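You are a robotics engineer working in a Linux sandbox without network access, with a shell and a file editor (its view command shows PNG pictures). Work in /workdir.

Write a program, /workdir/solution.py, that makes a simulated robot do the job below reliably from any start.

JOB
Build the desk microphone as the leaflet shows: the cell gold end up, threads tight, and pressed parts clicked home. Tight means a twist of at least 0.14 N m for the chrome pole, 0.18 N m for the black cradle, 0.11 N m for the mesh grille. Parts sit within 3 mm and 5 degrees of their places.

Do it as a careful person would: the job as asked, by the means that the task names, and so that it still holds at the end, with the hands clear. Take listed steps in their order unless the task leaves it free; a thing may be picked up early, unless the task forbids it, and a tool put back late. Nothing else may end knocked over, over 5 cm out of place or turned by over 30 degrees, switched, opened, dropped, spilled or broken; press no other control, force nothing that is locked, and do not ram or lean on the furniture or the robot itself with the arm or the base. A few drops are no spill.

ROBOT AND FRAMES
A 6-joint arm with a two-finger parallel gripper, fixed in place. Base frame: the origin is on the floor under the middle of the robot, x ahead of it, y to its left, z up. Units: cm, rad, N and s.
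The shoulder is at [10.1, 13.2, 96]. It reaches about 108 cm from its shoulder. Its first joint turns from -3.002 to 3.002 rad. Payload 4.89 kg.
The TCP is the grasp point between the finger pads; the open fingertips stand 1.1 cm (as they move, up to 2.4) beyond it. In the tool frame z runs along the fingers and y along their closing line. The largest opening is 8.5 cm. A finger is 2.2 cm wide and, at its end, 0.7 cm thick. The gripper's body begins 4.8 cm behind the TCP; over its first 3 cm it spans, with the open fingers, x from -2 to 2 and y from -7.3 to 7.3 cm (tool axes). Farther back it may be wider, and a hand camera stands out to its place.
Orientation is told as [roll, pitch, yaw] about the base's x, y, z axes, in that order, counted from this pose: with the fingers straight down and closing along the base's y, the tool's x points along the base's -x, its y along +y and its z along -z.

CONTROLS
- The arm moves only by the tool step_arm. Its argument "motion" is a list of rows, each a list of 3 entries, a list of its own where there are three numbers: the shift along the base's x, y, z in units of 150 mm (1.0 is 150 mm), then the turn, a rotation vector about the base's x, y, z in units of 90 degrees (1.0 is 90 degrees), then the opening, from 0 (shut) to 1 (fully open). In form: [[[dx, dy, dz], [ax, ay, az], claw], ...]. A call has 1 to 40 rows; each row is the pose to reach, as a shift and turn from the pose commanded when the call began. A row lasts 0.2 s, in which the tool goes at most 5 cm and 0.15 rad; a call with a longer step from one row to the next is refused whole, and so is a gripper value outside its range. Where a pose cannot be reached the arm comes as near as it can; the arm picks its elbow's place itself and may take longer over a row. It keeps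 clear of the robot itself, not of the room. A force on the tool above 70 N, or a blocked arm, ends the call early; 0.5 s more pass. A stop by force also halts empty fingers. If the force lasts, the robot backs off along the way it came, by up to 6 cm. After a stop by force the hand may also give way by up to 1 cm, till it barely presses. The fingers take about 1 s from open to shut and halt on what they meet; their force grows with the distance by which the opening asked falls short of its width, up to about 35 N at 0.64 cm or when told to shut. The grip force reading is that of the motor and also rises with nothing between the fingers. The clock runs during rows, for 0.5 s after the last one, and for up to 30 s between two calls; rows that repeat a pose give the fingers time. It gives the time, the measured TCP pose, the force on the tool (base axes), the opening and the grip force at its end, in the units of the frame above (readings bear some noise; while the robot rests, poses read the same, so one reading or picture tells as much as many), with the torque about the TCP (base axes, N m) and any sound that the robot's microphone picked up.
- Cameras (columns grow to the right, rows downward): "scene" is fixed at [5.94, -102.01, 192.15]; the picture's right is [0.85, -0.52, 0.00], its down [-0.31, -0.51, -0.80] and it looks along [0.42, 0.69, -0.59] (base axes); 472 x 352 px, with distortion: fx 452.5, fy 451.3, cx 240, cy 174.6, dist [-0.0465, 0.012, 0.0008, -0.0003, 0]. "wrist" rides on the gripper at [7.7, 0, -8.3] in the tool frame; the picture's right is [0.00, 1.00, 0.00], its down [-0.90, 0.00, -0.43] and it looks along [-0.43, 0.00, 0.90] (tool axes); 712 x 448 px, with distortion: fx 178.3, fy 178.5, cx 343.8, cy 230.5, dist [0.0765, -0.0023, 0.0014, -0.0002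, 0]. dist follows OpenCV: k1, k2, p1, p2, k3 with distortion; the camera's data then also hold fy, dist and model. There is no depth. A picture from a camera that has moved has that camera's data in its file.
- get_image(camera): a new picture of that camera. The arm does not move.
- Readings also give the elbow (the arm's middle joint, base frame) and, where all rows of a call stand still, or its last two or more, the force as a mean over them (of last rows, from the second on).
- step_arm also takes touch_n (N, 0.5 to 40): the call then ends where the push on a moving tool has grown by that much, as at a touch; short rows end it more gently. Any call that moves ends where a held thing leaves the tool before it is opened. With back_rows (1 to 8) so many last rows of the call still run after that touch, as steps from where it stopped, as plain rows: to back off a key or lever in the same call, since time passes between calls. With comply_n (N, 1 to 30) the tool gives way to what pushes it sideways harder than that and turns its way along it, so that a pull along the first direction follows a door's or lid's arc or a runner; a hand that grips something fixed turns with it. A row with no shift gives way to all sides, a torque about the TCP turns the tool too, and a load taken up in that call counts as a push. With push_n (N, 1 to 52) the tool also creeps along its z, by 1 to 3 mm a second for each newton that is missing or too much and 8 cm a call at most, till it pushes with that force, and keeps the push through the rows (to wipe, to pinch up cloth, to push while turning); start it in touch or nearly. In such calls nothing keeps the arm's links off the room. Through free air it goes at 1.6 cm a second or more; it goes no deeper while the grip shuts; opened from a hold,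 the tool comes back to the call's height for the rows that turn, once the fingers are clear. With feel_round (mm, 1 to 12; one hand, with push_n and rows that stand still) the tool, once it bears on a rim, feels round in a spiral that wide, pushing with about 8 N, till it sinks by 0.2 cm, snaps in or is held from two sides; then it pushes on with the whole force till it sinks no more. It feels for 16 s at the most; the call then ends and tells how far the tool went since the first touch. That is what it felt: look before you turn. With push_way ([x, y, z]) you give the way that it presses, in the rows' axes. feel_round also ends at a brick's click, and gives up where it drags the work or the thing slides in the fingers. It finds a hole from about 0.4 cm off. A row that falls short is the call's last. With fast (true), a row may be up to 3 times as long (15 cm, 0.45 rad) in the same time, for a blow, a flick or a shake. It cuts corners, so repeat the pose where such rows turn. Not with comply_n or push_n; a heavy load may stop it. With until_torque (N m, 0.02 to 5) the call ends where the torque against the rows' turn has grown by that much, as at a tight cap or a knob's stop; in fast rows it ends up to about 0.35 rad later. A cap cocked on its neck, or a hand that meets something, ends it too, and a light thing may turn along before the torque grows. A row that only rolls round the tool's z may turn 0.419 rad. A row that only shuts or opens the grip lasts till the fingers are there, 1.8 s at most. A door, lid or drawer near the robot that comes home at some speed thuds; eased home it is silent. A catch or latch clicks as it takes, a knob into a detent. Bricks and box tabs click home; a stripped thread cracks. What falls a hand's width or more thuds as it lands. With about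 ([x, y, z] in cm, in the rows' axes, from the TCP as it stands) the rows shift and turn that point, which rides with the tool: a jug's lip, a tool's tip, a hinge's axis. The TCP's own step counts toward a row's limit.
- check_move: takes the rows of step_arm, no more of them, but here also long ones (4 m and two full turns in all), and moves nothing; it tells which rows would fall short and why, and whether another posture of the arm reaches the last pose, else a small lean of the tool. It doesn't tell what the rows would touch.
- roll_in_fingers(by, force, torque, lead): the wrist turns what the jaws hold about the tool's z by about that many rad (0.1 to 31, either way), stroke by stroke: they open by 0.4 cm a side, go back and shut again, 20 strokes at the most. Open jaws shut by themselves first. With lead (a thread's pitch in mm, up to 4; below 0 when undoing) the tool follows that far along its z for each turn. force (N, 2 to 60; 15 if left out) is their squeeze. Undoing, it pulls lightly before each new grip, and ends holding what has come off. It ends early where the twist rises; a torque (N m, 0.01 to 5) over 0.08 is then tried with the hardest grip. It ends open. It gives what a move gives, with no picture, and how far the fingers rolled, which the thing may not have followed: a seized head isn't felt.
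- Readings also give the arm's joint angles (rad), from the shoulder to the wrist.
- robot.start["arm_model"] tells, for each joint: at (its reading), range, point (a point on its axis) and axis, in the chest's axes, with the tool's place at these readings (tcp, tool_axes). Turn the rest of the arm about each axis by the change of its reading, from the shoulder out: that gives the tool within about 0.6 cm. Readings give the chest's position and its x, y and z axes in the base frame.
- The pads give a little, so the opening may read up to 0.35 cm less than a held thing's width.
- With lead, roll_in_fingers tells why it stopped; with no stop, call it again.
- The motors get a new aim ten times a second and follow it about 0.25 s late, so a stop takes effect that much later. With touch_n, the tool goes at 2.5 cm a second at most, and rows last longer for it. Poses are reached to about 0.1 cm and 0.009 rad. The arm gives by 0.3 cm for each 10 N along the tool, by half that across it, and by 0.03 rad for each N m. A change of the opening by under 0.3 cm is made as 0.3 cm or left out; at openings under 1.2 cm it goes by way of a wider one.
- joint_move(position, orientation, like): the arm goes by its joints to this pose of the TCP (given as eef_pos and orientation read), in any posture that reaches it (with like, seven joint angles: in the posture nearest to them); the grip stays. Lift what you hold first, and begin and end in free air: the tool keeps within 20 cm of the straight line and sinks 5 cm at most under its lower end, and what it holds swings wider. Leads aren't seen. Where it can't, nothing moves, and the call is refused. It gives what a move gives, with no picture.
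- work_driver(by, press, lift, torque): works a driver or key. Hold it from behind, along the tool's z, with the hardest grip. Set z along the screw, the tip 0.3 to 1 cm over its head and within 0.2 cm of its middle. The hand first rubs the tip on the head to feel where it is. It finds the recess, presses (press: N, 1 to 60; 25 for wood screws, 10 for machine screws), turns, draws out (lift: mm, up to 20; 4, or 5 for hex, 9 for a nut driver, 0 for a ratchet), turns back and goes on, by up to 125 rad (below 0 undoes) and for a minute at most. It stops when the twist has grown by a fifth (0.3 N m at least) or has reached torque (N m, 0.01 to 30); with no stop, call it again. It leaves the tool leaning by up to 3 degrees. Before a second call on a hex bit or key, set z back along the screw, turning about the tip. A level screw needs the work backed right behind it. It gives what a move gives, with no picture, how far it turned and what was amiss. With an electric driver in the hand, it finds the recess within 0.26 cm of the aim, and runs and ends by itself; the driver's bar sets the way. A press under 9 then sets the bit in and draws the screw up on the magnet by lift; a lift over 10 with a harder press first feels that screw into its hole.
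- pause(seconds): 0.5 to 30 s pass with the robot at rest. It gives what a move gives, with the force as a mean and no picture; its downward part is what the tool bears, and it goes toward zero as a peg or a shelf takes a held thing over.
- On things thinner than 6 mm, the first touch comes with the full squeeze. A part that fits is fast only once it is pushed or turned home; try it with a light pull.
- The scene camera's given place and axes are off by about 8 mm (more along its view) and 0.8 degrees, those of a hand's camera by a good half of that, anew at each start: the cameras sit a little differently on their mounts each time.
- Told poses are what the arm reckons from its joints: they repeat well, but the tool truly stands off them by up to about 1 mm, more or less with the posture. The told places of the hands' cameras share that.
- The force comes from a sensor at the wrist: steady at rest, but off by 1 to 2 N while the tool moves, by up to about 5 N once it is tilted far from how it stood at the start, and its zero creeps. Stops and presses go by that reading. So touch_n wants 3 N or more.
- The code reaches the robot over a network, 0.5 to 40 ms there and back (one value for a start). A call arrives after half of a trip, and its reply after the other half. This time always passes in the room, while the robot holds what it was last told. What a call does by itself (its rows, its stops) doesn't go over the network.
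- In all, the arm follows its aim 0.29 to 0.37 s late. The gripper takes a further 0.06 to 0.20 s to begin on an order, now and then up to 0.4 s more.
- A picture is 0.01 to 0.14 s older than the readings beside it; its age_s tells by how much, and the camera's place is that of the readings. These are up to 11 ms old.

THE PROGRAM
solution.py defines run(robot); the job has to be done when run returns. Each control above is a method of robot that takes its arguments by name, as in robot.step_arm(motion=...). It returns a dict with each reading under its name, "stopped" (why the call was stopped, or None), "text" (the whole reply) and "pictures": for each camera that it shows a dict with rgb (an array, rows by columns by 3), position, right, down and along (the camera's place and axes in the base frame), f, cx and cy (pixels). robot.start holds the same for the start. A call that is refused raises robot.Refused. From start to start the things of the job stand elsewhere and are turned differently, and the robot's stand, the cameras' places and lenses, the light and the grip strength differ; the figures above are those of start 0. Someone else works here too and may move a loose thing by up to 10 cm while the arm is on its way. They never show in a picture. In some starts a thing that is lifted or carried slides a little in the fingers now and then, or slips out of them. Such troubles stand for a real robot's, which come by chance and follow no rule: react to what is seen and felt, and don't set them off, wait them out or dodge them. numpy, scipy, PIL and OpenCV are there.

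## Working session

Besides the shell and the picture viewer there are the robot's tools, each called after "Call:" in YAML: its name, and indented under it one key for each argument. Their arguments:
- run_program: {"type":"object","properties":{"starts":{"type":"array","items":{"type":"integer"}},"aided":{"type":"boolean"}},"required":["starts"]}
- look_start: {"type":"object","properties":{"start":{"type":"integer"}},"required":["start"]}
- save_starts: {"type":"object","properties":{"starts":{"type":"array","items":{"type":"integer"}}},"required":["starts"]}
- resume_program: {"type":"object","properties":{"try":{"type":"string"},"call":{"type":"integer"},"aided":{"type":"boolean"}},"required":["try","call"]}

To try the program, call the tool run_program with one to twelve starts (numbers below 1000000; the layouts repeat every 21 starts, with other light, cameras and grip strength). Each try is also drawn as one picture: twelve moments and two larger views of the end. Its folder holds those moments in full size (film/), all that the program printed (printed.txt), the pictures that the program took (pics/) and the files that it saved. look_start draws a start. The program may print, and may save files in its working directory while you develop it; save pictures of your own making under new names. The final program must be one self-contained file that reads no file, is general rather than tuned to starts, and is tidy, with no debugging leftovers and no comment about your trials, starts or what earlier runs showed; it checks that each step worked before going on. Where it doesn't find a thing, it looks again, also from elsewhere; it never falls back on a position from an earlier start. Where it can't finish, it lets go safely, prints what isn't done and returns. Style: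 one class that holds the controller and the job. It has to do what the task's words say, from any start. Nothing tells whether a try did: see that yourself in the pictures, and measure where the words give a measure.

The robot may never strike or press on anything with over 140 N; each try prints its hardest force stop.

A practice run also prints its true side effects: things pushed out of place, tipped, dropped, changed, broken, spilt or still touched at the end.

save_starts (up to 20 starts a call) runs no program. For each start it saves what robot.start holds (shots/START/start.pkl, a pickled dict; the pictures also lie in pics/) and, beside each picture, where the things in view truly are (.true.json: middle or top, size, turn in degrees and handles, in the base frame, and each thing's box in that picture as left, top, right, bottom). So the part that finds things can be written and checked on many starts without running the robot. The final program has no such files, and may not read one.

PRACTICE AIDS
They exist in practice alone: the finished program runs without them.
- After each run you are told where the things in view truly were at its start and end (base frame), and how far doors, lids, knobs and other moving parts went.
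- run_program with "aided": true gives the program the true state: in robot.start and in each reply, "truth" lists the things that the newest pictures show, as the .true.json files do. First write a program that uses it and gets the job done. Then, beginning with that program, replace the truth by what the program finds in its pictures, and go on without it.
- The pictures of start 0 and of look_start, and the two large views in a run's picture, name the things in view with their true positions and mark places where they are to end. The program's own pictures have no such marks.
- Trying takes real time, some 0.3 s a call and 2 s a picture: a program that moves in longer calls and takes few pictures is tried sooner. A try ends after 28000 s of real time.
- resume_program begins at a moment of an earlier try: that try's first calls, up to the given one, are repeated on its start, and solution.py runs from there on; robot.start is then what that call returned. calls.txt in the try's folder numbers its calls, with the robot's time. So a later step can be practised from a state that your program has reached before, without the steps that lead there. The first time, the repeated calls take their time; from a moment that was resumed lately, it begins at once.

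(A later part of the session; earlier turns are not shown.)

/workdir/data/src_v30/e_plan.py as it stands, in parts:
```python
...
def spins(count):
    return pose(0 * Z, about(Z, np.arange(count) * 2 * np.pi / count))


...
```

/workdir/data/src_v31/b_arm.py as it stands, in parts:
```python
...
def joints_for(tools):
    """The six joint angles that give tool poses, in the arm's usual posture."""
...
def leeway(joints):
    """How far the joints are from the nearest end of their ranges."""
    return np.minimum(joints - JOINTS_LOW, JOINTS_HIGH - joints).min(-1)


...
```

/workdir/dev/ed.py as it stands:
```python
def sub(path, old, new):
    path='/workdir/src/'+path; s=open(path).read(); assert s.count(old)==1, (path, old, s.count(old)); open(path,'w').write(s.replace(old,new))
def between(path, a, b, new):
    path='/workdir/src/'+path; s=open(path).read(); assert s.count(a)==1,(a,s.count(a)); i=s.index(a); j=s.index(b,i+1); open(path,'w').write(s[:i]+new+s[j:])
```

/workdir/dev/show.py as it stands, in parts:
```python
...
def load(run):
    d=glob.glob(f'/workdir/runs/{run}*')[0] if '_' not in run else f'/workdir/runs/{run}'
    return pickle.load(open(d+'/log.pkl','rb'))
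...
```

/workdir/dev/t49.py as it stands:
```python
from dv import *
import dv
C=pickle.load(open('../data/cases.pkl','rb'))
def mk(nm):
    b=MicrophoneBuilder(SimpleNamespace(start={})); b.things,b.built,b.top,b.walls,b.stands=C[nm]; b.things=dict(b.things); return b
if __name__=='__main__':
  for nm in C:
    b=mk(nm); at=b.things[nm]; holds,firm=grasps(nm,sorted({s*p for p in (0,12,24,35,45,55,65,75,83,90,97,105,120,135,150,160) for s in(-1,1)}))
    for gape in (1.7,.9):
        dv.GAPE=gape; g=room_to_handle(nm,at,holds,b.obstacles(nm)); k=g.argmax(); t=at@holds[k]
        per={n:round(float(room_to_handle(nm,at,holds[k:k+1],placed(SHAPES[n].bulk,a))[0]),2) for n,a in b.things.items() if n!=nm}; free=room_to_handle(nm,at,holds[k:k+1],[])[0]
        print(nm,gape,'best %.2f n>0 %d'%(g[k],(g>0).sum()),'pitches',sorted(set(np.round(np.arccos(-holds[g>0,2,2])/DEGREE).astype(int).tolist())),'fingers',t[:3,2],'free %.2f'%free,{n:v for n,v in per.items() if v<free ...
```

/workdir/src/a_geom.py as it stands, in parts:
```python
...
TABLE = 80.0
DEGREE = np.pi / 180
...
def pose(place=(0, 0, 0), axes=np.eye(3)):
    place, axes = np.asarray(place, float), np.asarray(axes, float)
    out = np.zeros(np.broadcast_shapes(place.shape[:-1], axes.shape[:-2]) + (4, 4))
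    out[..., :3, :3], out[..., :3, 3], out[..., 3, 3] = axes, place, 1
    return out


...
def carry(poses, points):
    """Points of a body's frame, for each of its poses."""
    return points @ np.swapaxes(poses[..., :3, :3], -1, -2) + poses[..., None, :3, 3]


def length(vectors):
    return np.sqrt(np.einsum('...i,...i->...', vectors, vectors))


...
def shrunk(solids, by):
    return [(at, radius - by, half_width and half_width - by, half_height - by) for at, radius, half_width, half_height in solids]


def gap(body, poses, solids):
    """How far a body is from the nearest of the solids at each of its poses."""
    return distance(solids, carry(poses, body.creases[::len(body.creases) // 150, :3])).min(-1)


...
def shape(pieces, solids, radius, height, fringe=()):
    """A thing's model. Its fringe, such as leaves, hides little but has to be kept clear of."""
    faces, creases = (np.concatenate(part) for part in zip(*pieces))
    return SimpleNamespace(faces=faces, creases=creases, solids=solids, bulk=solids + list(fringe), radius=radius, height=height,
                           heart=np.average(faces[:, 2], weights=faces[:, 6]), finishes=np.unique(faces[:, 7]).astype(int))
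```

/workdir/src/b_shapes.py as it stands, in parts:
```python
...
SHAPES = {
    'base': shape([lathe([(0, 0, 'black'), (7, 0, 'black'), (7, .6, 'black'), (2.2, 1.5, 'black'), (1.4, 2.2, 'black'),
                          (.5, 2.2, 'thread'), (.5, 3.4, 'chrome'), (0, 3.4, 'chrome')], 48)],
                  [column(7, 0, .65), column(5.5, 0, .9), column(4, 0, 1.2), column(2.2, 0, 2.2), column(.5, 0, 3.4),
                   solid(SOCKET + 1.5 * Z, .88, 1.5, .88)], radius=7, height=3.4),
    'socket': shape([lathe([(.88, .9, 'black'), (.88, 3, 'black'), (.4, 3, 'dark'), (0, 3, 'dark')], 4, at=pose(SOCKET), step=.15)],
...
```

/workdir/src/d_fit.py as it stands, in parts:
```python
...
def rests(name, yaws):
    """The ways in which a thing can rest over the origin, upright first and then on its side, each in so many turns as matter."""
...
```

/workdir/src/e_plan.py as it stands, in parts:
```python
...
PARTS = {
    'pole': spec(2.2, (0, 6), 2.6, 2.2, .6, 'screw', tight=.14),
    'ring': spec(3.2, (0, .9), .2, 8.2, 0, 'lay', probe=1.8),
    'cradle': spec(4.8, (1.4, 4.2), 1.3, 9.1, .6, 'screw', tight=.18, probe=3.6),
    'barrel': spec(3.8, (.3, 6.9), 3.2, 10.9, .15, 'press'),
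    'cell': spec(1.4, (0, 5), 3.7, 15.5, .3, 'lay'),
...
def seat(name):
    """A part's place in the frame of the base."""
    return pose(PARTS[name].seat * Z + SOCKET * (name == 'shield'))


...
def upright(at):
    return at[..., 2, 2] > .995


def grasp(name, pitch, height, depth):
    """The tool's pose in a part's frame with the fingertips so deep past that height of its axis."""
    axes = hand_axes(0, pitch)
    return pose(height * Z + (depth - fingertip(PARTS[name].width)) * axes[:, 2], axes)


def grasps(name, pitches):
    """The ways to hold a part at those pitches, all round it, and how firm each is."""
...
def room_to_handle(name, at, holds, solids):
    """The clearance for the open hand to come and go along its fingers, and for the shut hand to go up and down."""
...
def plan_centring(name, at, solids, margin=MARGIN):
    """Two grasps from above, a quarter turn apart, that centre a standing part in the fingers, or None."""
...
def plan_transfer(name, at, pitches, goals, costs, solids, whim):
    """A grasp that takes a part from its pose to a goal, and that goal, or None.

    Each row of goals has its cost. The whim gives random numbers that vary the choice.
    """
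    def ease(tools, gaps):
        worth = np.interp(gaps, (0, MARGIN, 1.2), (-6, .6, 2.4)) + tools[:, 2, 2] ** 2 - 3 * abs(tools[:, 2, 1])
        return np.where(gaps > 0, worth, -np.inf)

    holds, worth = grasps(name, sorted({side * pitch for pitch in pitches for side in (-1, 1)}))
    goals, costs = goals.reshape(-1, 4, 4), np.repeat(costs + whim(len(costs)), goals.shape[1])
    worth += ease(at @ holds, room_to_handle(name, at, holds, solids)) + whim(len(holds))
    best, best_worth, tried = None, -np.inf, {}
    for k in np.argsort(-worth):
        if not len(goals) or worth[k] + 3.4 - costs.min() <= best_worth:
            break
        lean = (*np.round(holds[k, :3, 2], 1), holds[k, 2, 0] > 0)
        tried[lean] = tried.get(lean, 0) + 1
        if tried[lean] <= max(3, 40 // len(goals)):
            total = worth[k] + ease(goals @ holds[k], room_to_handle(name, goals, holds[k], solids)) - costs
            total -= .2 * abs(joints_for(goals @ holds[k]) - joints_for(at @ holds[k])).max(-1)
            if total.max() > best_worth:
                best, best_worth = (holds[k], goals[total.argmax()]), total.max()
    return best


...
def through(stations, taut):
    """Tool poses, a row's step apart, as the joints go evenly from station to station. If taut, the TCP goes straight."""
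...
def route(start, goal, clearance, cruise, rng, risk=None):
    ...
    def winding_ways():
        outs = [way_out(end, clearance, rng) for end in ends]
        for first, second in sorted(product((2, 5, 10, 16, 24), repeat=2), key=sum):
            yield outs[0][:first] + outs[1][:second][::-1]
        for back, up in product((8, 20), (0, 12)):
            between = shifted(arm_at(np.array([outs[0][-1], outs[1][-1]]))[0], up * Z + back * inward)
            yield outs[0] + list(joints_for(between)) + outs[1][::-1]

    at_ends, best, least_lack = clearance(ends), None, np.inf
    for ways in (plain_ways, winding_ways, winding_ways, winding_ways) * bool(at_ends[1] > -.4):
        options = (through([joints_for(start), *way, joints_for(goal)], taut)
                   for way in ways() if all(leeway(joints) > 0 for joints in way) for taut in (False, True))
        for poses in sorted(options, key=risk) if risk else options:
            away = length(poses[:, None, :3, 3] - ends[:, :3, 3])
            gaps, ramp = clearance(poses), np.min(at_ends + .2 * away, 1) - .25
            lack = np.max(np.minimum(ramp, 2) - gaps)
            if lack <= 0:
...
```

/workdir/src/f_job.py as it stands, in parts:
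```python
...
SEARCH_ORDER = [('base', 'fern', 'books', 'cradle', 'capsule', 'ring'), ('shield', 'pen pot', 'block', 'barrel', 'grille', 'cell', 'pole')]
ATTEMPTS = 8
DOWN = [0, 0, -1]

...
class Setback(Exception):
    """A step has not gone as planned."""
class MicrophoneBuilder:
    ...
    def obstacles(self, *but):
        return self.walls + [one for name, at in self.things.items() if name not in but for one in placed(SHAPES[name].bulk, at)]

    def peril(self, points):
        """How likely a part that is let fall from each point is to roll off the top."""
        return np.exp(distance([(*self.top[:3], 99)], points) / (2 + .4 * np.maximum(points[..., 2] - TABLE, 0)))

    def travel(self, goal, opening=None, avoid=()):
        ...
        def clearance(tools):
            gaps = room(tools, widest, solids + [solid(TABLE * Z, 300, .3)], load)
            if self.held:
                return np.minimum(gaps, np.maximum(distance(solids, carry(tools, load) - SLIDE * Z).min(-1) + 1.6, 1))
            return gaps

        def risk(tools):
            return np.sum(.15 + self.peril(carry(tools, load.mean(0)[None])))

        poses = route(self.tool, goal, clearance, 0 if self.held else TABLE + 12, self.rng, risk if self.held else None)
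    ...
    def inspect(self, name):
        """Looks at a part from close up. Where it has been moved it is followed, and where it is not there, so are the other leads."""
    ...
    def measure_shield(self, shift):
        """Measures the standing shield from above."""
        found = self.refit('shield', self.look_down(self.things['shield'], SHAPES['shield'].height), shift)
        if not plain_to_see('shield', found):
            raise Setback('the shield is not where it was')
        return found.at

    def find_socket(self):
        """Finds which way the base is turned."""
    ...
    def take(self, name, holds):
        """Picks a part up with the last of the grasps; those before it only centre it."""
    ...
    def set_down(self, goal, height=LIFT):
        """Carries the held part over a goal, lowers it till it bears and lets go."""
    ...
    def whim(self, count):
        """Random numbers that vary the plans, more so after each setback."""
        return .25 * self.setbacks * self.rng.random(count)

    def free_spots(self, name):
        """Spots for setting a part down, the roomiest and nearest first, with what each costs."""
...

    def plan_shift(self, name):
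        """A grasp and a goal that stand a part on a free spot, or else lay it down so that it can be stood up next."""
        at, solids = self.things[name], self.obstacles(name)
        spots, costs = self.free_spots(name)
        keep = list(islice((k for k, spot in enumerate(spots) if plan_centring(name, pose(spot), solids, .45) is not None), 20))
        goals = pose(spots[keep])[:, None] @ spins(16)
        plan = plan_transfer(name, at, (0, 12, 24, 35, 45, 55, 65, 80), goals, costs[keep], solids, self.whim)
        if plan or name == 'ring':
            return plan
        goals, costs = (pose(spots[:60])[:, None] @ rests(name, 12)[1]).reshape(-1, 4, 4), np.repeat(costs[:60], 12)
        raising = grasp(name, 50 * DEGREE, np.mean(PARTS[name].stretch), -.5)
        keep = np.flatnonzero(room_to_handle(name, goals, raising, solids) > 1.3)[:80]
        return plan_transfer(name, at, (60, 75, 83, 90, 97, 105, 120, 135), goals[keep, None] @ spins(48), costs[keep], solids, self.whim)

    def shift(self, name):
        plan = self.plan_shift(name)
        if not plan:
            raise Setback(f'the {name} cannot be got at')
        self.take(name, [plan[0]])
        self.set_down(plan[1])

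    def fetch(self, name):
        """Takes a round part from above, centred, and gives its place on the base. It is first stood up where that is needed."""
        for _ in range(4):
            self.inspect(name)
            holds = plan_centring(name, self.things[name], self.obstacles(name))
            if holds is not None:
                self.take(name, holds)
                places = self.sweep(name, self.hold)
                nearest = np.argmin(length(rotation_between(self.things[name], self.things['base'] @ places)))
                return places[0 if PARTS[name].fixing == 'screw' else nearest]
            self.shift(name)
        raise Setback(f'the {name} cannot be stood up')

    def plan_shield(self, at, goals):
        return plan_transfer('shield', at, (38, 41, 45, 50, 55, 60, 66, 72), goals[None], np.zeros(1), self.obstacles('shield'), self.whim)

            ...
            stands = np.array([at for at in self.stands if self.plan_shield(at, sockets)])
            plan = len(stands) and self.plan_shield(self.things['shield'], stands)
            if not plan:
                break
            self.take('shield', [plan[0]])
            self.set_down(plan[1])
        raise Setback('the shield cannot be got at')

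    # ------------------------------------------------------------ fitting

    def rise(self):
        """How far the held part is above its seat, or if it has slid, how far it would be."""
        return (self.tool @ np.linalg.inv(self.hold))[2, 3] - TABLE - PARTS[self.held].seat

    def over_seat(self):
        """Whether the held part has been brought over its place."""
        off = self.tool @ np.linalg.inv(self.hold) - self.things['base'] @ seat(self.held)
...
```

```bash
cd /workdir/dev; python - <<'E'
from ed import *
P,J='e_plan.py','f_job.py'
between(P,"    at_ends, best, least_lack =","    return best\n" ,'''    at_ends, best, least = clearance(ends), None, np.inf
    for ways in (plain_ways, winding_ways, winding_ways, winding_ways) * bool(at_ends[1] > -.4):
        options = (through([joints_for(start), *way, joints_for(goal)], taut)
                   for way in ways() if all(leeway(joints) > 0 for joints in way) for taut in (False, True))
        for poses in sorted(options, key=risk) if risk else options:
            cost = risk(poses) if risk else 1
            if cost >= least:
                return best
            gaps, ramp = clearance(poses), np.min(at_ends + .2 * length(poses[:, None, :3, 3] - ends[:, :3, 3]), 1) - .25
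            cost *= 1 + np.max(np.minimum(ramp, 2) - gaps, initial=0) ** 2
            if cost < least and np.all(gaps > np.minimum(ramp, .4)):
                best, least = poses, cost
        if best is not None and ways is winding_ways:
            break
''')
sub(P,"total -= .2 * abs(","total -= .3 * abs(")
sub(J,"""            return np.sum(.15 + self.peril(carry(tools, load.mean(0)[None])))
""","""            places = carry(tools, load.mean(0)[None])
            return np.sum(.05 + .015 * (places[..., 2] - TABLE) + self.peril(places))
""")
between(J,"    def plan_shift(","    def shift(",'''    def plan_standing(self, name, solids):
        """A grasp and a goal that stand a part where it can be taken as its place on the base demands, or None."""
        at = self.things[name]
        if name == 'shield':
            goals = np.array([stand for stand in self.stands if self.plan_shield(stand)]).reshape(-1, 1, 4, 4)
            return plan_transfer(name, at, SHIELD_PITCHES, goals, np.zeros(len(goals)), solids, self.whim)
        spots, costs = self.free_spots(name)
        keep = list(islice((k for k, spot in enumerate(spots) if plan_centring(name, pose(spot), self.obstacles(name), .45) is not None), 20))
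        return plan_transfer(name, at, (0, 12, 24, 35, 45, 55, 65, 80), pose(spots[keep])[:, None] @ spins(16), costs[keep], solids, self.whim)

    def plan_laying(self, name, solids):
        """A grasp and a goal that lay a part down so that it can be stood up next, or None."""
        body, (spots, costs) = SHAPES[name], self.free_spots(name)
        goals, costs = (pose(spots[:120])[:, None] @ rests(name, 12)[1]).reshape(-1, 4, 4), np.repeat(costs[:120], 12)
        raising = grasp(name, 50 * DEGREE, np.mean(PARTS[name].stretch), -.5)
        keep = np.flatnonzero((room_to_handle(name, goals, raising, solids) > 1.3) & (gap(body, goals, solids) > 1.2)
                              & (self.peril(carry(goals, np.outer([0, body.height], Z))).max(1) < .3))[:80]
        return plan_transfer(name, self.things[name], (45, 60, 75, 83, 90, 97, 105, 120, 135, 150),
                             goals[keep, None] @ spins(2 if name == 'shield' else 48), costs[keep], solids, self.whim)

''')
between(J,"    def shift(","    def fetch(",'''    def shift(self, name):
        """Stands a part up, or gets it a step nearer to that. After setbacks the fingers may brush what is next to it."""
        solids = shrunk(self.obstacles(name), np.clip(.15 * (self.setbacks - 1), 0, .45))
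        plan = self.plan_standing(name, solids) or name != 'ring' and self.plan_laying(name, solids)
        if not plan:
            raise Setback(f'the {name} cannot be got at')
        self.take(name, [plan[0]])
        self.set_down(plan[1])

''')
between(J,"    def plan_shield(","    # ------------------------------------------------------------ fitting",'''    def plan_shield(self, at):
        sockets = self.things['base'] @ seat('shield') @ spins(2)
        return plan_transfer('shield', at, SHIELD_PITCHES, sockets[None], np.zeros(1), self.obstacles('shield'), self.whim)

    def fetch_shield(self):
        """Takes the shield by its sleeve and gives its place on the base. If no grasp suits the socket, it is first stood in the block anew."""
        self.find_socket()
        for _ in range(4):
            if upright(self.things['shield']):
                self.things['shield'] = self.measure_shield(.3)
                self.stands = self.stands or list(self.things['shield'] @ spins(8))
            else:
                self.inspect('shield')
            plan = self.plan_shield(self.things['shield'])
            if plan:
                self.take('shield', [plan[0]])
                return np.linalg.inv(self.things['base']) @ plan[1]
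            self.shift('shield')
        raise Setback('the shield cannot be stood up')

''')
sub(J,"ATTEMPTS = 8\n","SHIELD_PITCHES = (38, 41, 45, 50, 55, 60, 66, 72)\nATTEMPTS = 8\n")
sub(P,"""    holds, worth = grasps(name, sorted({side * pitch for pitch in pitches for side in (-1, 1)}))
    goals, costs = goals.reshape(-1, 4, 4), np.repeat(costs + whim(len(costs)), goals.shape[1])
""","""    holds, worth = grasps(name, sorted({side * pitch for pitch in pitches for side in (-1, 1)}))
    goals, costs = goals.reshape(-1, 4, 4), np.repeat(costs + whim(len(costs)), goals.shape[1])
""")
E
sed -n '/^def route/,$p' ../src/e_plan.py | tail -22
cat > t51.py <<'E'
from t49 import *
for nm in C:
    b=mk(nm); b.stands=b.stands[:1] and list(b.stands[0]@spins(8))
    for sb in (1,2,4):
        b.setbacks=sb; t=time.time(); S=shrunk(b.obstacles(nm), np.clip(.15 * (sb - 1), 0, .45)); p=b.plan_standing(nm,S); k='stand'
        if not p and nm!='ring': p=b.plan_laying(nm,S); k='lay'
        print(nm,sb,p and (k,p[1][:3,3],p[1][:3,2],'pitch %.0f'%(np.arccos(-p[0][2,2])/DEGREE)),'%.0fs'%(time.time()-t))
        if p: break
E
python t51.py
```

```text
        outs = [way_out(end, clearance, rng) for end in ends]
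        for first, second in sorted(product((2, 5, 10, 16, 24), repeat=2), key=sum):
            yield outs[0][:first] + outs[1][:second][::-1]
        for back, up in product((8, 20), (0, 12)):
            between = shifted(arm_at(np.array([outs[0][-1], outs[1][-1]]))[0], up * Z + back * inward)
            yield outs[0] + list(joints_for(between)) + outs[1][::-1]

    at_ends, best, least = clearance(ends), None, np.inf
    for ways in (plain_ways, winding_ways, winding_ways, winding_ways) * bool(at_ends[1] > -.4):
        options = (through([joints_for(start), *way, joints_for(goal)], taut)
                   for way in ways() if all(leeway(joints) > 0 for joints in way) for taut in (False, True))
        for poses in sorted(options, key=risk) if risk else options:
            cost = risk(poses) if risk else 1
            if cost >= least:
                return best
            gaps, ramp = clearance(poses), np.min(at_ends + .2 * length(poses[:, None, :3, 3] - ends[:, :3, 3]), 1) - .25
            cost *= 1 + np.max(np.minimum(ramp, 2) - gaps, initial=0) ** 2
            if cost < least and np.all(gaps > np.minimum(ramp, .4)):
                best, least = poses, cost
        if best is not None and ways is winding_ways:
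            break
    return best
ring 1 ('stand', array([80.41, -6.46, 80.  ]), array([0., 0., 1.]), 'pitch 0') 3s
pole 1 ('lay', array([92.73, -5.09, 81.09]), array([-0.5 ,  0.87,  0.  ]), 'pitch 90') 1s
shield 1 ('lay', array([ 71.2 , -21.15,  80.79]), array([0.87, 0.5 , 0.  ]), 'pitch 90') 106s
barrel 1 None 1s
barrel 2 None 1s
barrel 4 ('lay', array([92.06, -6.32, 81.88]), array([-0.5 ,  0.87,  0.  ]), 'pitch 120') 1s
```

```bash
cd /workdir && ls && wc -l src/* && cat mk.sh && ls dev && ls -d runs/* 2>/dev/null | tail -3
```

```text
data
dev
mk.sh
pics
runs
shots
solution.py
src
start0
tab.py
  159 src/a_geom.py
   83 src/b_arm.py
   85 src/b_shapes.py
  109 src/c_cam.py
  213 src/d_fit.py
  225 src/e_plan.py
  689 src/f_job.py
 1563 total
#!/bin/bash
# mk.sh [dev [experiment.py]] : builds solution.py
cd /workdir; cat src/[a-z]_*.py > solution.py
if [ "$1" = dev ]; then [ -n "$2" ] && cat "$2" >> solution.py; cat dev/wrap.py >> solution.py; fi
python -c "import ast;ast.parse(open('/workdir/solution.py').read())" && wc -l solution.py
bench.py
calib.py
calib2.py
cam.py
cases.py
chk_fing.py
drops.py
dv.py
ed.py
ex1.py
ex2.py
ex3.py
ex4.py
ex5.py
exlib.py
inject.py
kin.py
lay.py
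learn.py
mkbench.py
mock.py
mont.py
p1.py
p2.py
plan1.py
plan2.py
rb.py
rec.py
sb.py
seg.py
show.py
side.py
slides.py
sv1.py
t1.py
t10.py
t11.py
t12.py
t13.py
t2.py
t20.py
t21.py
t22.py
t23.py
t24.py
t25.py
t26.py
t3.py
t30.py
t31.py
t32.py
t33.py
t34.py
t35.py
t36.py
t37.py
t38.py
t39.py
t4.py
t40.py
t41.py
t42.py
t43.py
t44.py
t45.py
t46.py
t47.py
t48.py
t49.py
t5.py
t50.py
t51.py
t6.py
t7.py
t8.py
t9.py
top.py
vis.py
wrap.py
runs/032_start89
runs/032_start91
runs/032_start95
```

```bash
cd /workdir && wc -c src/* && cat src/a_geom.py src/b_arm.py src/b_shapes.py
```

```text
 6488 src/a_geom.py
 4509 src/b_arm.py
 5871 src/b_shapes.py
 5109 src/c_cam.py
10997 src/d_fit.py
11927 src/e_plan.py
37010 src/f_job.py
81911 total
"""Builds the desk microphone. Lengths are in cm, angles in rad, forces in N, twists in N m.

A pose is a 4 x 4 matrix in the base frame. A part's own frame has its origin in the middle of the
part's foot and z along its axis, pointing up in the finished microphone.
"""
from itertools import compress, islice, product
from types import SimpleNamespace

import cv2
import numpy as np
from scipy.optimize import least_squares
from scipy.spatial.transform import Rotation

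X, Y, Z = np.eye(3)
TABLE = 80.0
DEGREE = np.pi / 180


# ---------------------------------------------------------------- poses

def turn(vector):
    """Rotation matrices of rotation vectors."""
    vector = np.asarray(vector, float)
    return Rotation.from_rotvec(vector.reshape(-1, 3)).as_matrix().reshape(vector.shape + (3,))


def about(axis, angle):
    return turn(np.multiply.outer(angle, axis))


def pose(place=(0, 0, 0), axes=np.eye(3)):
    place, axes = np.asarray(place, float), np.asarray(axes, float)
    out = np.zeros(np.broadcast_shapes(place.shape[:-1], axes.shape[:-2]) + (4, 4))
    out[..., :3, :3], out[..., :3, 3], out[..., 3, 3] = axes, place, 1
    return out


def spins(count):
    return pose(0 * Z, about(Z, np.arange(count) * 2 * np.pi / count))


def shifted(poses, by):
    return pose(poses[..., :3, 3] + by, poses[..., :3, :3])


def carry(poses, points):
    """Points of a body's frame, for each of its poses."""
    return points @ np.swapaxes(poses[..., :3, :3], -1, -2) + poses[..., None, :3, 3]


def length(vectors):
    return np.sqrt(np.einsum('...i,...i->...', vectors, vectors))


def unit(vectors):
    return vectors / np.maximum(length(vectors), 1e-9)[..., None]


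def heading(vector):
    return np.arctan2(vector[..., 1], vector[..., 0])


def wrapped(angle, period=2 * np.pi):
    return (angle + period / 2) % period - period / 2


def hand_axes(yaw, pitch=0.0):
    """Tool axes with the fingers down, pitched away from the camera's side and then yawed."""
    return about(Z, yaw) @ about(Y, -np.asarray(pitch)) @ np.diag([-1.0, 1.0, -1.0])


# ---------------------------------------------------------------- shapes

def lathe(profile, sides=24, stretch=(1, 1), at=np.eye(4), step=0.4):
    """Samples of the faces and creases of a turned shape, or with four sides of a box.

    The profile lists (radius, height, finish of the band up to the next entry) from the middle of
    the foot round to the middle of the top.
    """
    angle = (np.arange(sides + 1) + 0.5) * 2 * np.pi / sides
    rim = np.stack([np.cos(angle) * stretch[0], np.sin(angle) * stretch[1], 0 * angle], 1)
    rim *= np.sqrt(2) if sides == 4 else 1
    rings = carry(at, np.array([rim * max(r, 1e-3) + Z * z for r, z, _ in profile]))
    normals = unit(np.cross(rings[1:, 1:] - rings[:-1, :-1], rings[1:, :-1] - rings[:-1, 1:]))
    faces, creases = [], []

    def spread(size):
        count = int(np.ceil(size / step))
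        return (np.arange(count)[:, None] + 0.5) / count

    def crease(a, b, normal, other, sharp):
        along = spread(length(b - a))
        creases.extend([*point, *unit(b - a), *normal, *other, length(b - a) / len(along), sharp]
                       for point in a + along * (b - a))

    for i, j in product(range(len(profile) - 1), range(sides)):
        a, b, c, d = rings[i, j], rings[i, j + 1], rings[i + 1, j], rings[i + 1, j + 1]
        normal, finish = normals[i, j], profile[i][2]
        rows = spread(length(c + d - a - b) / 2)
        for left, right in zip(a + rows * (c - a), b + rows * (d - b)):
            along = spread(length(right - left))
            area = length(np.cross(right - left, c - a)) / len(rows) / len(along)
            if finish != 'any':
                faces.extend([*point, *normal, area, FINISHES.index(finish)] for point in left + along * (right - left))
        crease(a, c, normal, normals[i, j - 1], normal @ normals[i, j - 1] < .5)
        if i:
            crease(a, b, normal, normals[i - 1, j], finish != profile[i - 1][2] and (finish != 'any' or length(normal - normals[i - 1, j]) > .1))
    return np.array(faces), np.array(creases)


def solid(middle, radius, half_height, half_width=None):
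    """A cylinder along z, or with a half width a box, as a coarse stand-in for clearances."""
    return (middle if np.ndim(middle) == 2 else pose(middle)), radius, half_width, half_height


def distance(solids, points):
    """Signed distance of points from the nearest of the solids."""
    nearest = np.full(points.shape[:-1], 99.0)
    for at, radius, half_width, half_height in solids:
        local = np.abs((points - at[:3, 3]) @ at[:3, :3])
        if half_width is None:
            gaps = np.hypot(local[..., 0], local[..., 1]) - radius, local[..., 2] - half_height
        else:
            gaps = local[..., 0] - radius, local[..., 1] - half_width, local[..., 2] - half_height
        outside = np.sqrt(sum(np.maximum(side, 0) ** 2 for side in gaps))
        nearest = np.minimum(nearest, outside + np.minimum(np.maximum.reduce(gaps), 0))
    return nearest


def edge_points(one):
    """Points round the foot and the top of a solid."""
    at, radius, half_width, half_height = one
    rim = about(Z, np.arange(32) * np.pi / 16) @ X
    rim = rim * radius if half_width is None else rim / abs(rim).max(1, keepdims=True) * [radius, half_width, 0]
    return carry(at, np.concatenate([rim + height * Z for height in np.linspace(-half_height, half_height, 5)]))


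def placed(solids, at):
    return [(at @ own, *sizes) for own, *sizes in solids]


def shrunk(solids, by):
    return [(at, radius - by, half_width and half_width - by, half_height - by) for at, radius, half_width, half_height in solids]


def gap(body, poses, solids):
    """How far a body is from the nearest of the solids at each of its poses."""
    return distance(solids, carry(poses, body.creases[::len(body.creases) // 150, :3])).min(-1)


def column(radius, low, high, x=0.0):
    return solid((x, 0, (low + high) / 2), radius, (high - low) / 2)


def shape(pieces, solids, radius, height, fringe=()):
    """A thing's model. Its fringe, such as leaves, hides little but has to be kept clear of."""
    faces, creases = (np.concatenate(part) for part in zip(*pieces))
    return SimpleNamespace(faces=faces, creases=creases, solids=solids, bulk=solids + list(fringe), radius=radius, height=height,
                           heart=np.average(faces[:, 2], weights=faces[:, 6]), finishes=np.unique(faces[:, 7]).astype(int))


# ---------------------------------------------------------------- the arm

SHOULDER = np.array([6.0, 0.0, 96.0])
UPPER_ARM, FOREARM, OFFSET, WRIST, HAND = 42.5, 39.2, 13.4, 10.0, 24.2
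# Within these joint angles the hand keeps clear of the forearm.
JOINTS_LOW = np.array([-2.9, -1.55, 0.12, 0.45, 0.25, -2.92])
JOINTS_HIGH = np.array([2.9, 1.85, 2.75, 4.1, 2.5, 2.92])
ARM_RADII = np.r_[5.8, 5.2, [4.6] * 5, 6.4, 5.8, [4.6] * 3, 5.6, [4.6] * 3, 5.6, [4.6] * 4]
PAD_HALF_WIDTH, PAD_LENGTH = 1.1, 3.75


def arm_plane(first_joint):
    out = np.stack([np.cos(first_joint), np.sin(first_joint), 0 * first_joint], -1)
    return out, np.cross(Z, out)


def joints_for(tools):
    """The six joint angles that give tool poses, in the arm's usual posture."""
    fingers = tools[..., :3, 2]
    wrist = tools[..., :3, 3] - HAND * fingers - SHOULDER
    first = heading(wrist) - np.arcsin(np.minimum(OFFSET / np.maximum(length(wrist[..., :2]), 1e-6), 1))
    out, left = arm_plane(first)
    link = unit(np.cross(fingers, left))
    end = wrist - WRIST * link
    ahead, above = np.sum(end * out, -1), end[..., 2]
    elbow = np.arccos(np.clip((ahead ** 2 + above ** 2 - UPPER_ARM ** 2 - FOREARM ** 2) / (2 * UPPER_ARM * FOREARM), -1, 1))
    lift = np.arctan2(ahead, above) - np.arctan2(FOREARM * np.sin(elbow), UPPER_ARM + FOREARM * np.cos(elbow))
    bend = lift + elbow - np.arctan2(np.sum(link * out, -1), link[..., 2]) + np.pi / 2
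    swing = np.arccos(np.clip(np.sum(fingers * left, -1), -1, 1))
    roll = np.arctan2(np.sum(tools[..., :3, 1] * link, -1), -np.sum(tools[..., :3, 0] * link, -1))
    return np.stack([first, lift, elbow, bend, swing, roll], -1)


def leeway(joints):
    """How far the joints are from the nearest end of their ranges."""
    return np.minimum(joints - JOINTS_LOW, JOINTS_HIGH - joints).min(-1)


def first_in_reach(tools):
    """The first of the tool poses that the arm reaches with ease, or else the last."""
    return next((tool for tool in tools if leeway(joints_for(tool)) > .04), tools[-1])


def arm_at(joints):
    """The tool poses at joint angles, and the middles of balls that cover the forearm and wrist."""
    out, left = arm_plane(joints[..., 0])
    lift, elbow, bend, swing, roll = (joints[..., k, None] for k in range(1, 6))
    upper, fore, link = (np.sin(a) * out + np.cos(a) * Z for a in (lift, lift + elbow, lift + elbow - bend + np.pi / 2))
    fingers = np.cos(swing) * left + np.sin(swing) * np.cross(left, link)
    across = np.cross(fingers, link)
    end = SHOULDER + UPPER_ARM * upper + FOREARM * fore
    wrist = end + OFFSET * left + WRIST * link
    axes = np.stack([-np.sin(roll) * across - np.cos(roll) * link, np.sin(roll) * link - np.cos(roll) * across, fingers], -1)
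    balls = ([end + .7 * left - k * fore for k in (3, 6, 9, 12, 16, 20, 24)] + [end + k * left for k in (-1.8, 1, 4, 7, 10)]
             + [wrist - k * link for k in (12, 9, 6, 3)] + [wrist + k * fingers for k in (-2, 1, 4, 7, 10)])
    return pose(wrist + HAND * fingers, axes), np.stack(balls, -2)


def fingertip(opening):
    """How far the fingertips stand beyond the TCP."""
    return np.sqrt(5.75 ** 2 - (opening / 2 - .55) ** 2) - 3.3


def hand_balls(opening):
    """Balls (x, y, z, radius) in the tool frame that cover the gripper and what is mounted on it."""
    tip, pad = fingertip(opening), opening / 2
    finger = [(x, pad + .35, tip - z, .38) for x in (-.75, 0, .75) for z in (.35, 1.1, 1.9, 2.7, 3.4)]
    knuckle, crank = np.array([0, pad + 2.57, tip - 5.1]), np.array([0, 5.7 + opening / 14, -6.35 - .28 * opening])
    finger += [(x, pad + y, tip - z, r) for x in (-.55, .55) for y, z, r in ((.8, 3.4, .75), (1.6, 4.3, .9))]
    finger += [(*(knuckle + k * (crank - knuckle) + x * X), .85) for k in (0, .33, .66, 1) for x in (-.45, .45)]
    finger += [(x, 1.32 + k * (pad - .55), -7.75 + k * (tip + 3.3), .8) for k in (.25, .5, .75, 1) for x in (-1.25, 1.25)]
    finger += [(0, 4.3, -9, 1.6), (0, 1.6, -8, 2.3), (-4.2, 1.5, -10.3, 2.4)]
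    return np.array(finger + [(x, -y, z, r) for x, y, z, r in finger]
                    + [(0, 0, -10, 3.9), (0, 0, -12, 3.9), (5.5, 0, -10.7, 1.4), (8.4, 0, -9.5, 3.0)])


def jaw_space(opening):
    """Points in the tool frame that fill the space which the fingers sweep as they shut."""
    points = np.mgrid[-1.1:1.2:2.2, -1:1.1:.25, 0:7].reshape(3, -1).T
    side = points[:, 1] * (opening / 2 + .7)
    return np.c_[points[:, 0], side, fingertip(2 * np.maximum(abs(side) - .7, 0)) - points[:, 2]]


# ---------------------------------------------------------------- the things

# Mean and spread of each finish's brightness, warmth and greenness, in logs relative to the wooden top.
LOOKS = {
    'wood': (-0.02, -0.02, 0.00, 0.14, 0.05, 0.015),
    'black': (-0.83, -0.38, -0.03, 0.21, 0.11, 0.020),
    'chrome': (0.19, -0.36, -0.03, 0.15, 0.06, 0.014),
    'mesh': (-0.08, -0.39, -0.02, 0.14, 0.08, 0.014),
    'satin': (0.07, -0.26, 0.00, 0.12, 0.05, 0.015),
    'white': (0.32, -0.45, -0.02, 0.27, 0.09, 0.016),
    'red': (-0.47, 0.57, -0.25, 0.14, 0.13, 0.059),
    'green': (-0.66, -0.10, 0.32, 0.28, 0.18, 0.132),
    'gold': (-0.22, 0.56, 0.23, 0.15, 0.18, 0.067),
    'blue': (-0.22, -0.76, -0.11, 0.14, 0.20, 0.026),
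    'dark': (-1.81, -0.16, -0.01, 0.41, 0.12, 0.037),
    'grey': (-0.56, -0.40, -0.04, 0.20, 0.11, 0.016),
    'oak': (-0.27, 0.17, 0.03, 0.18, 0.08, 0.020),
    'paper': (0.45, -0.45, -0.02, 0.24, 0.04, 0.013),
    'leaf': (-0.98, -0.20, 0.40, 0.43, 0.12, 0.207),
    'maroon': (-0.37, 0.29, -0.32, 0.16, 0.15, 0.075),
    'mirror': (-0.17, -0.14, 0.00, 0.19, 0.11, 0.020),
    'thread': (-0.10, -0.33, -0.02, 0.20, 0.10, 0.015),
    'any': (-0.30, -0.30, 0.00, 0.70, 0.60, 0.300),
}
FINISHES = list(LOOKS)
METALS = [FINISHES.index(name) for name in ('chrome', 'satin')]


def turned(profile, solids):
    return shape([lathe(profile)], solids, max(band[0] for band in profile), profile[-1][1])


def bare_top(x, y, half_depth, half_width):
    faces, creases = lathe([(1, 0, 'wood'), (0, 0, 'wood')], 4, (half_depth, half_width), pose((x, y, 0)), 1.5)
    return faces, creases[:0]


SOCKET = np.array([5.45, 0.0, 0.0])
DISC = pose((0, 0, 18.7), about(Y, np.pi / 2))
SHEET = pose((-9.65, 0, 0), about(Y, 0.468))
SHAPES = {
    'base': shape([lathe([(0, 0, 'black'), (7, 0, 'black'), (7, .6, 'black'), (2.2, 1.5, 'black'), (1.4, 2.2, 'black'),
                          (.5, 2.2, 'thread'), (.5, 3.4, 'chrome'), (0, 3.4, 'chrome')], 48)],
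                  [column(7, 0, .65), column(5.5, 0, .9), column(4, 0, 1.2), column(2.2, 0, 2.2), column(.5, 0, 3.4),
                   solid(SOCKET + 1.5 * Z, .88, 1.5, .88)], radius=7, height=3.4),
    'socket': shape([lathe([(.88, .9, 'black'), (.88, 3, 'black'), (.4, 3, 'dark'), (0, 3, 'dark')], 4, at=pose(SOCKET), step=.15)],
                    [], radius=7, height=3),
    'pole': turned([(0, 0, 'dark'), (.5, 0, 'chrome'), (1.1, 0, 'chrome'), (1.1, 6, 'chrome'), (.5, 6, 'thread'), (.5, 7.9, 'chrome'),
                    (0, 7.9, 'chrome')], [column(1.1, 0, 6), column(.5, 6, 7.9)]),
    'ring': turned([(0, 0, 'any'), (.55, 0, 'red'), (1.6, 0, 'red'), (1.6, .9, 'red'), (.55, .9, 'any'), (0, .9, 'any')],
                   [column(1.6, 0, .9)]),
    'cradle': turned([(0, 0, 'black'), (1.2, 0, 'black'), (1.2, 1.4, 'black'), (2.4, 1.4, 'black'), (2.4, 2.05, 'grey'),
                      (2.4, 2.25, 'black'), (2.4, 3.3, 'grey'), (2.4, 3.5, 'black'), (2.4, 4.05, 'black'),
                      (2.28, 4.2, 'black'), (2.03, 4.2, 'dark'), (0, 4.2, 'dark')],
                     [column(1.2, 0, 1.4), column(2.4, 1.4, 4.2)]),
    'barrel': turned([(0, 0, 'satin'), (1.65, 0, 'satin'), (1.9, .25, 'satin'), (1.9, 5.7, 'blue'), (1.9, 6.3, 'satin'),
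                      (1.9, 6.9, 'satin'), (1.6, 6.9, 'satin'), (1.6, 7.7, 'satin'), (1.05, 7.7, 'satin'),
                      (1.05, 8.6, 'satin'), (.75, 8.6, 'dark'), (0, 8.6, 'dark')],
                     [column(1.9, 0, 6.9), column(1.6, 6.9, 7.7), column(1.05, 7.7, 8.6)]),
    'cell': turned([(0, 0, 'any'), (.7, 0, 'green'), (.7, 3.4, 'gold'), (.7, 4.85, 'gold'), (0, 5, 'gold')],
                   [column(.7, 0, 5)]),
    'capsule': turned([(0, 0, 'grey'), (1.08, 0, 'white'), (1.4, 0, 'white'), (1.4, 1.9, 'gold'), (1.4, 2.8, 'gold'),
                       (1.25, 2.95, 'gold'), (0, 3, 'gold')], [column(1.4, 0, 3)]),
    'grille': turned([(0, 0, 'dark'), (1.65, 0, 'satin'), (2.1, 0, 'satin'), (2.1, 1, 'mesh'), (2.15, 2, 'mesh'), (2.15, 4.2, 'mesh'),
                      (1.9, 4.75, 'mesh'), (1.2, 5.15, 'mesh'), (0, 5.3, 'mesh')], [column(2.15, 0, 4.6), column(1.5, 4.6, 5.3)]),
    'shield': shape([lathe([(0, 0, 'chrome'), (.35, 0, 'chrome'), (.35, 1.4, 'chrome')], 4, step=.2),
                     lathe([(.35, 1.4, 'black'), (.8, 1.4, 'black'), (.8, 4.4, 'black'), (.28, 4.9, 'black'), (.28, 14.7, 'black')]),
                     lathe([(0, -.38, 'black'), (4, -.38, 'black'), (4, .38, 'black'), (0, .38, 'black')], 48, at=DISC)],
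                    [column(.5, 0, 1.4), column(.8, 1.4, 4.5), column(.3, 4.5, 14.7), solid(DISC, 4, .4)],
                    radius=.8, height=22.7),
    'block': shape([lathe([(1, 0, 'oak'), (1, 2.2, 'oak'), (0, 2.2, 'oak')], 4, (7.5, 2.2))],
                   [solid(1.1 * Z, 7.5, 1.1, 2.2)], radius=7.8, height=2.2),
    'leaflet': shape([lathe([(1, 0, 'paper'), (1, 7, 'any'), (1, 29.7, 'any'), (0, 29.7, 'any')], 4, (.05, 21), SHEET, 1.5),
                      bare_top(-12.65, 0, 3, 21), bare_top(-6, 25, 7, 4), bare_top(-6, -25, 7, 4)],
                     [solid(SHEET @ pose((.5, 0, 14.85)), .5, 14.85, 21)], radius=21, height=26.5,
                     fringe=[solid(SHEET @ pose((10, 0, 9.85)), 10, 20, 21)]),
    'books': shape([lathe([(1, 2.2, 'maroon'), (0, 2.2, 'maroon')], 4, (10, 13), step=1.5)], [solid(1.1 * Z, 10, 1.1, 13)],
                   radius=13, height=2.2, fringe=[solid(1.2 * Z, 12.8, 1.2, 15.8)]),
    'pen pot': shape([lathe([(0, 0, 'any'), (4, 0, 'black'), (4, .3, 'black'), (0, .3, 'black')], step=.7)], [column(4, 0, .3)],
                     radius=4, height=.3, fringe=[column(4.2, 0, 10), column(4.8, 10, 17.7)]),
    'fern': shape([lathe([(4.3, 0, 'white'), (5.6, 4, 'white'), (5.8, 8, 'leaf'), (0, 16, 'leaf')], step=1)],
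                  [column(4.3, 0, 8)], radius=6, height=16, fringe=[column(6.5, 0, 9), column(13, 8, 24)]),
}
```

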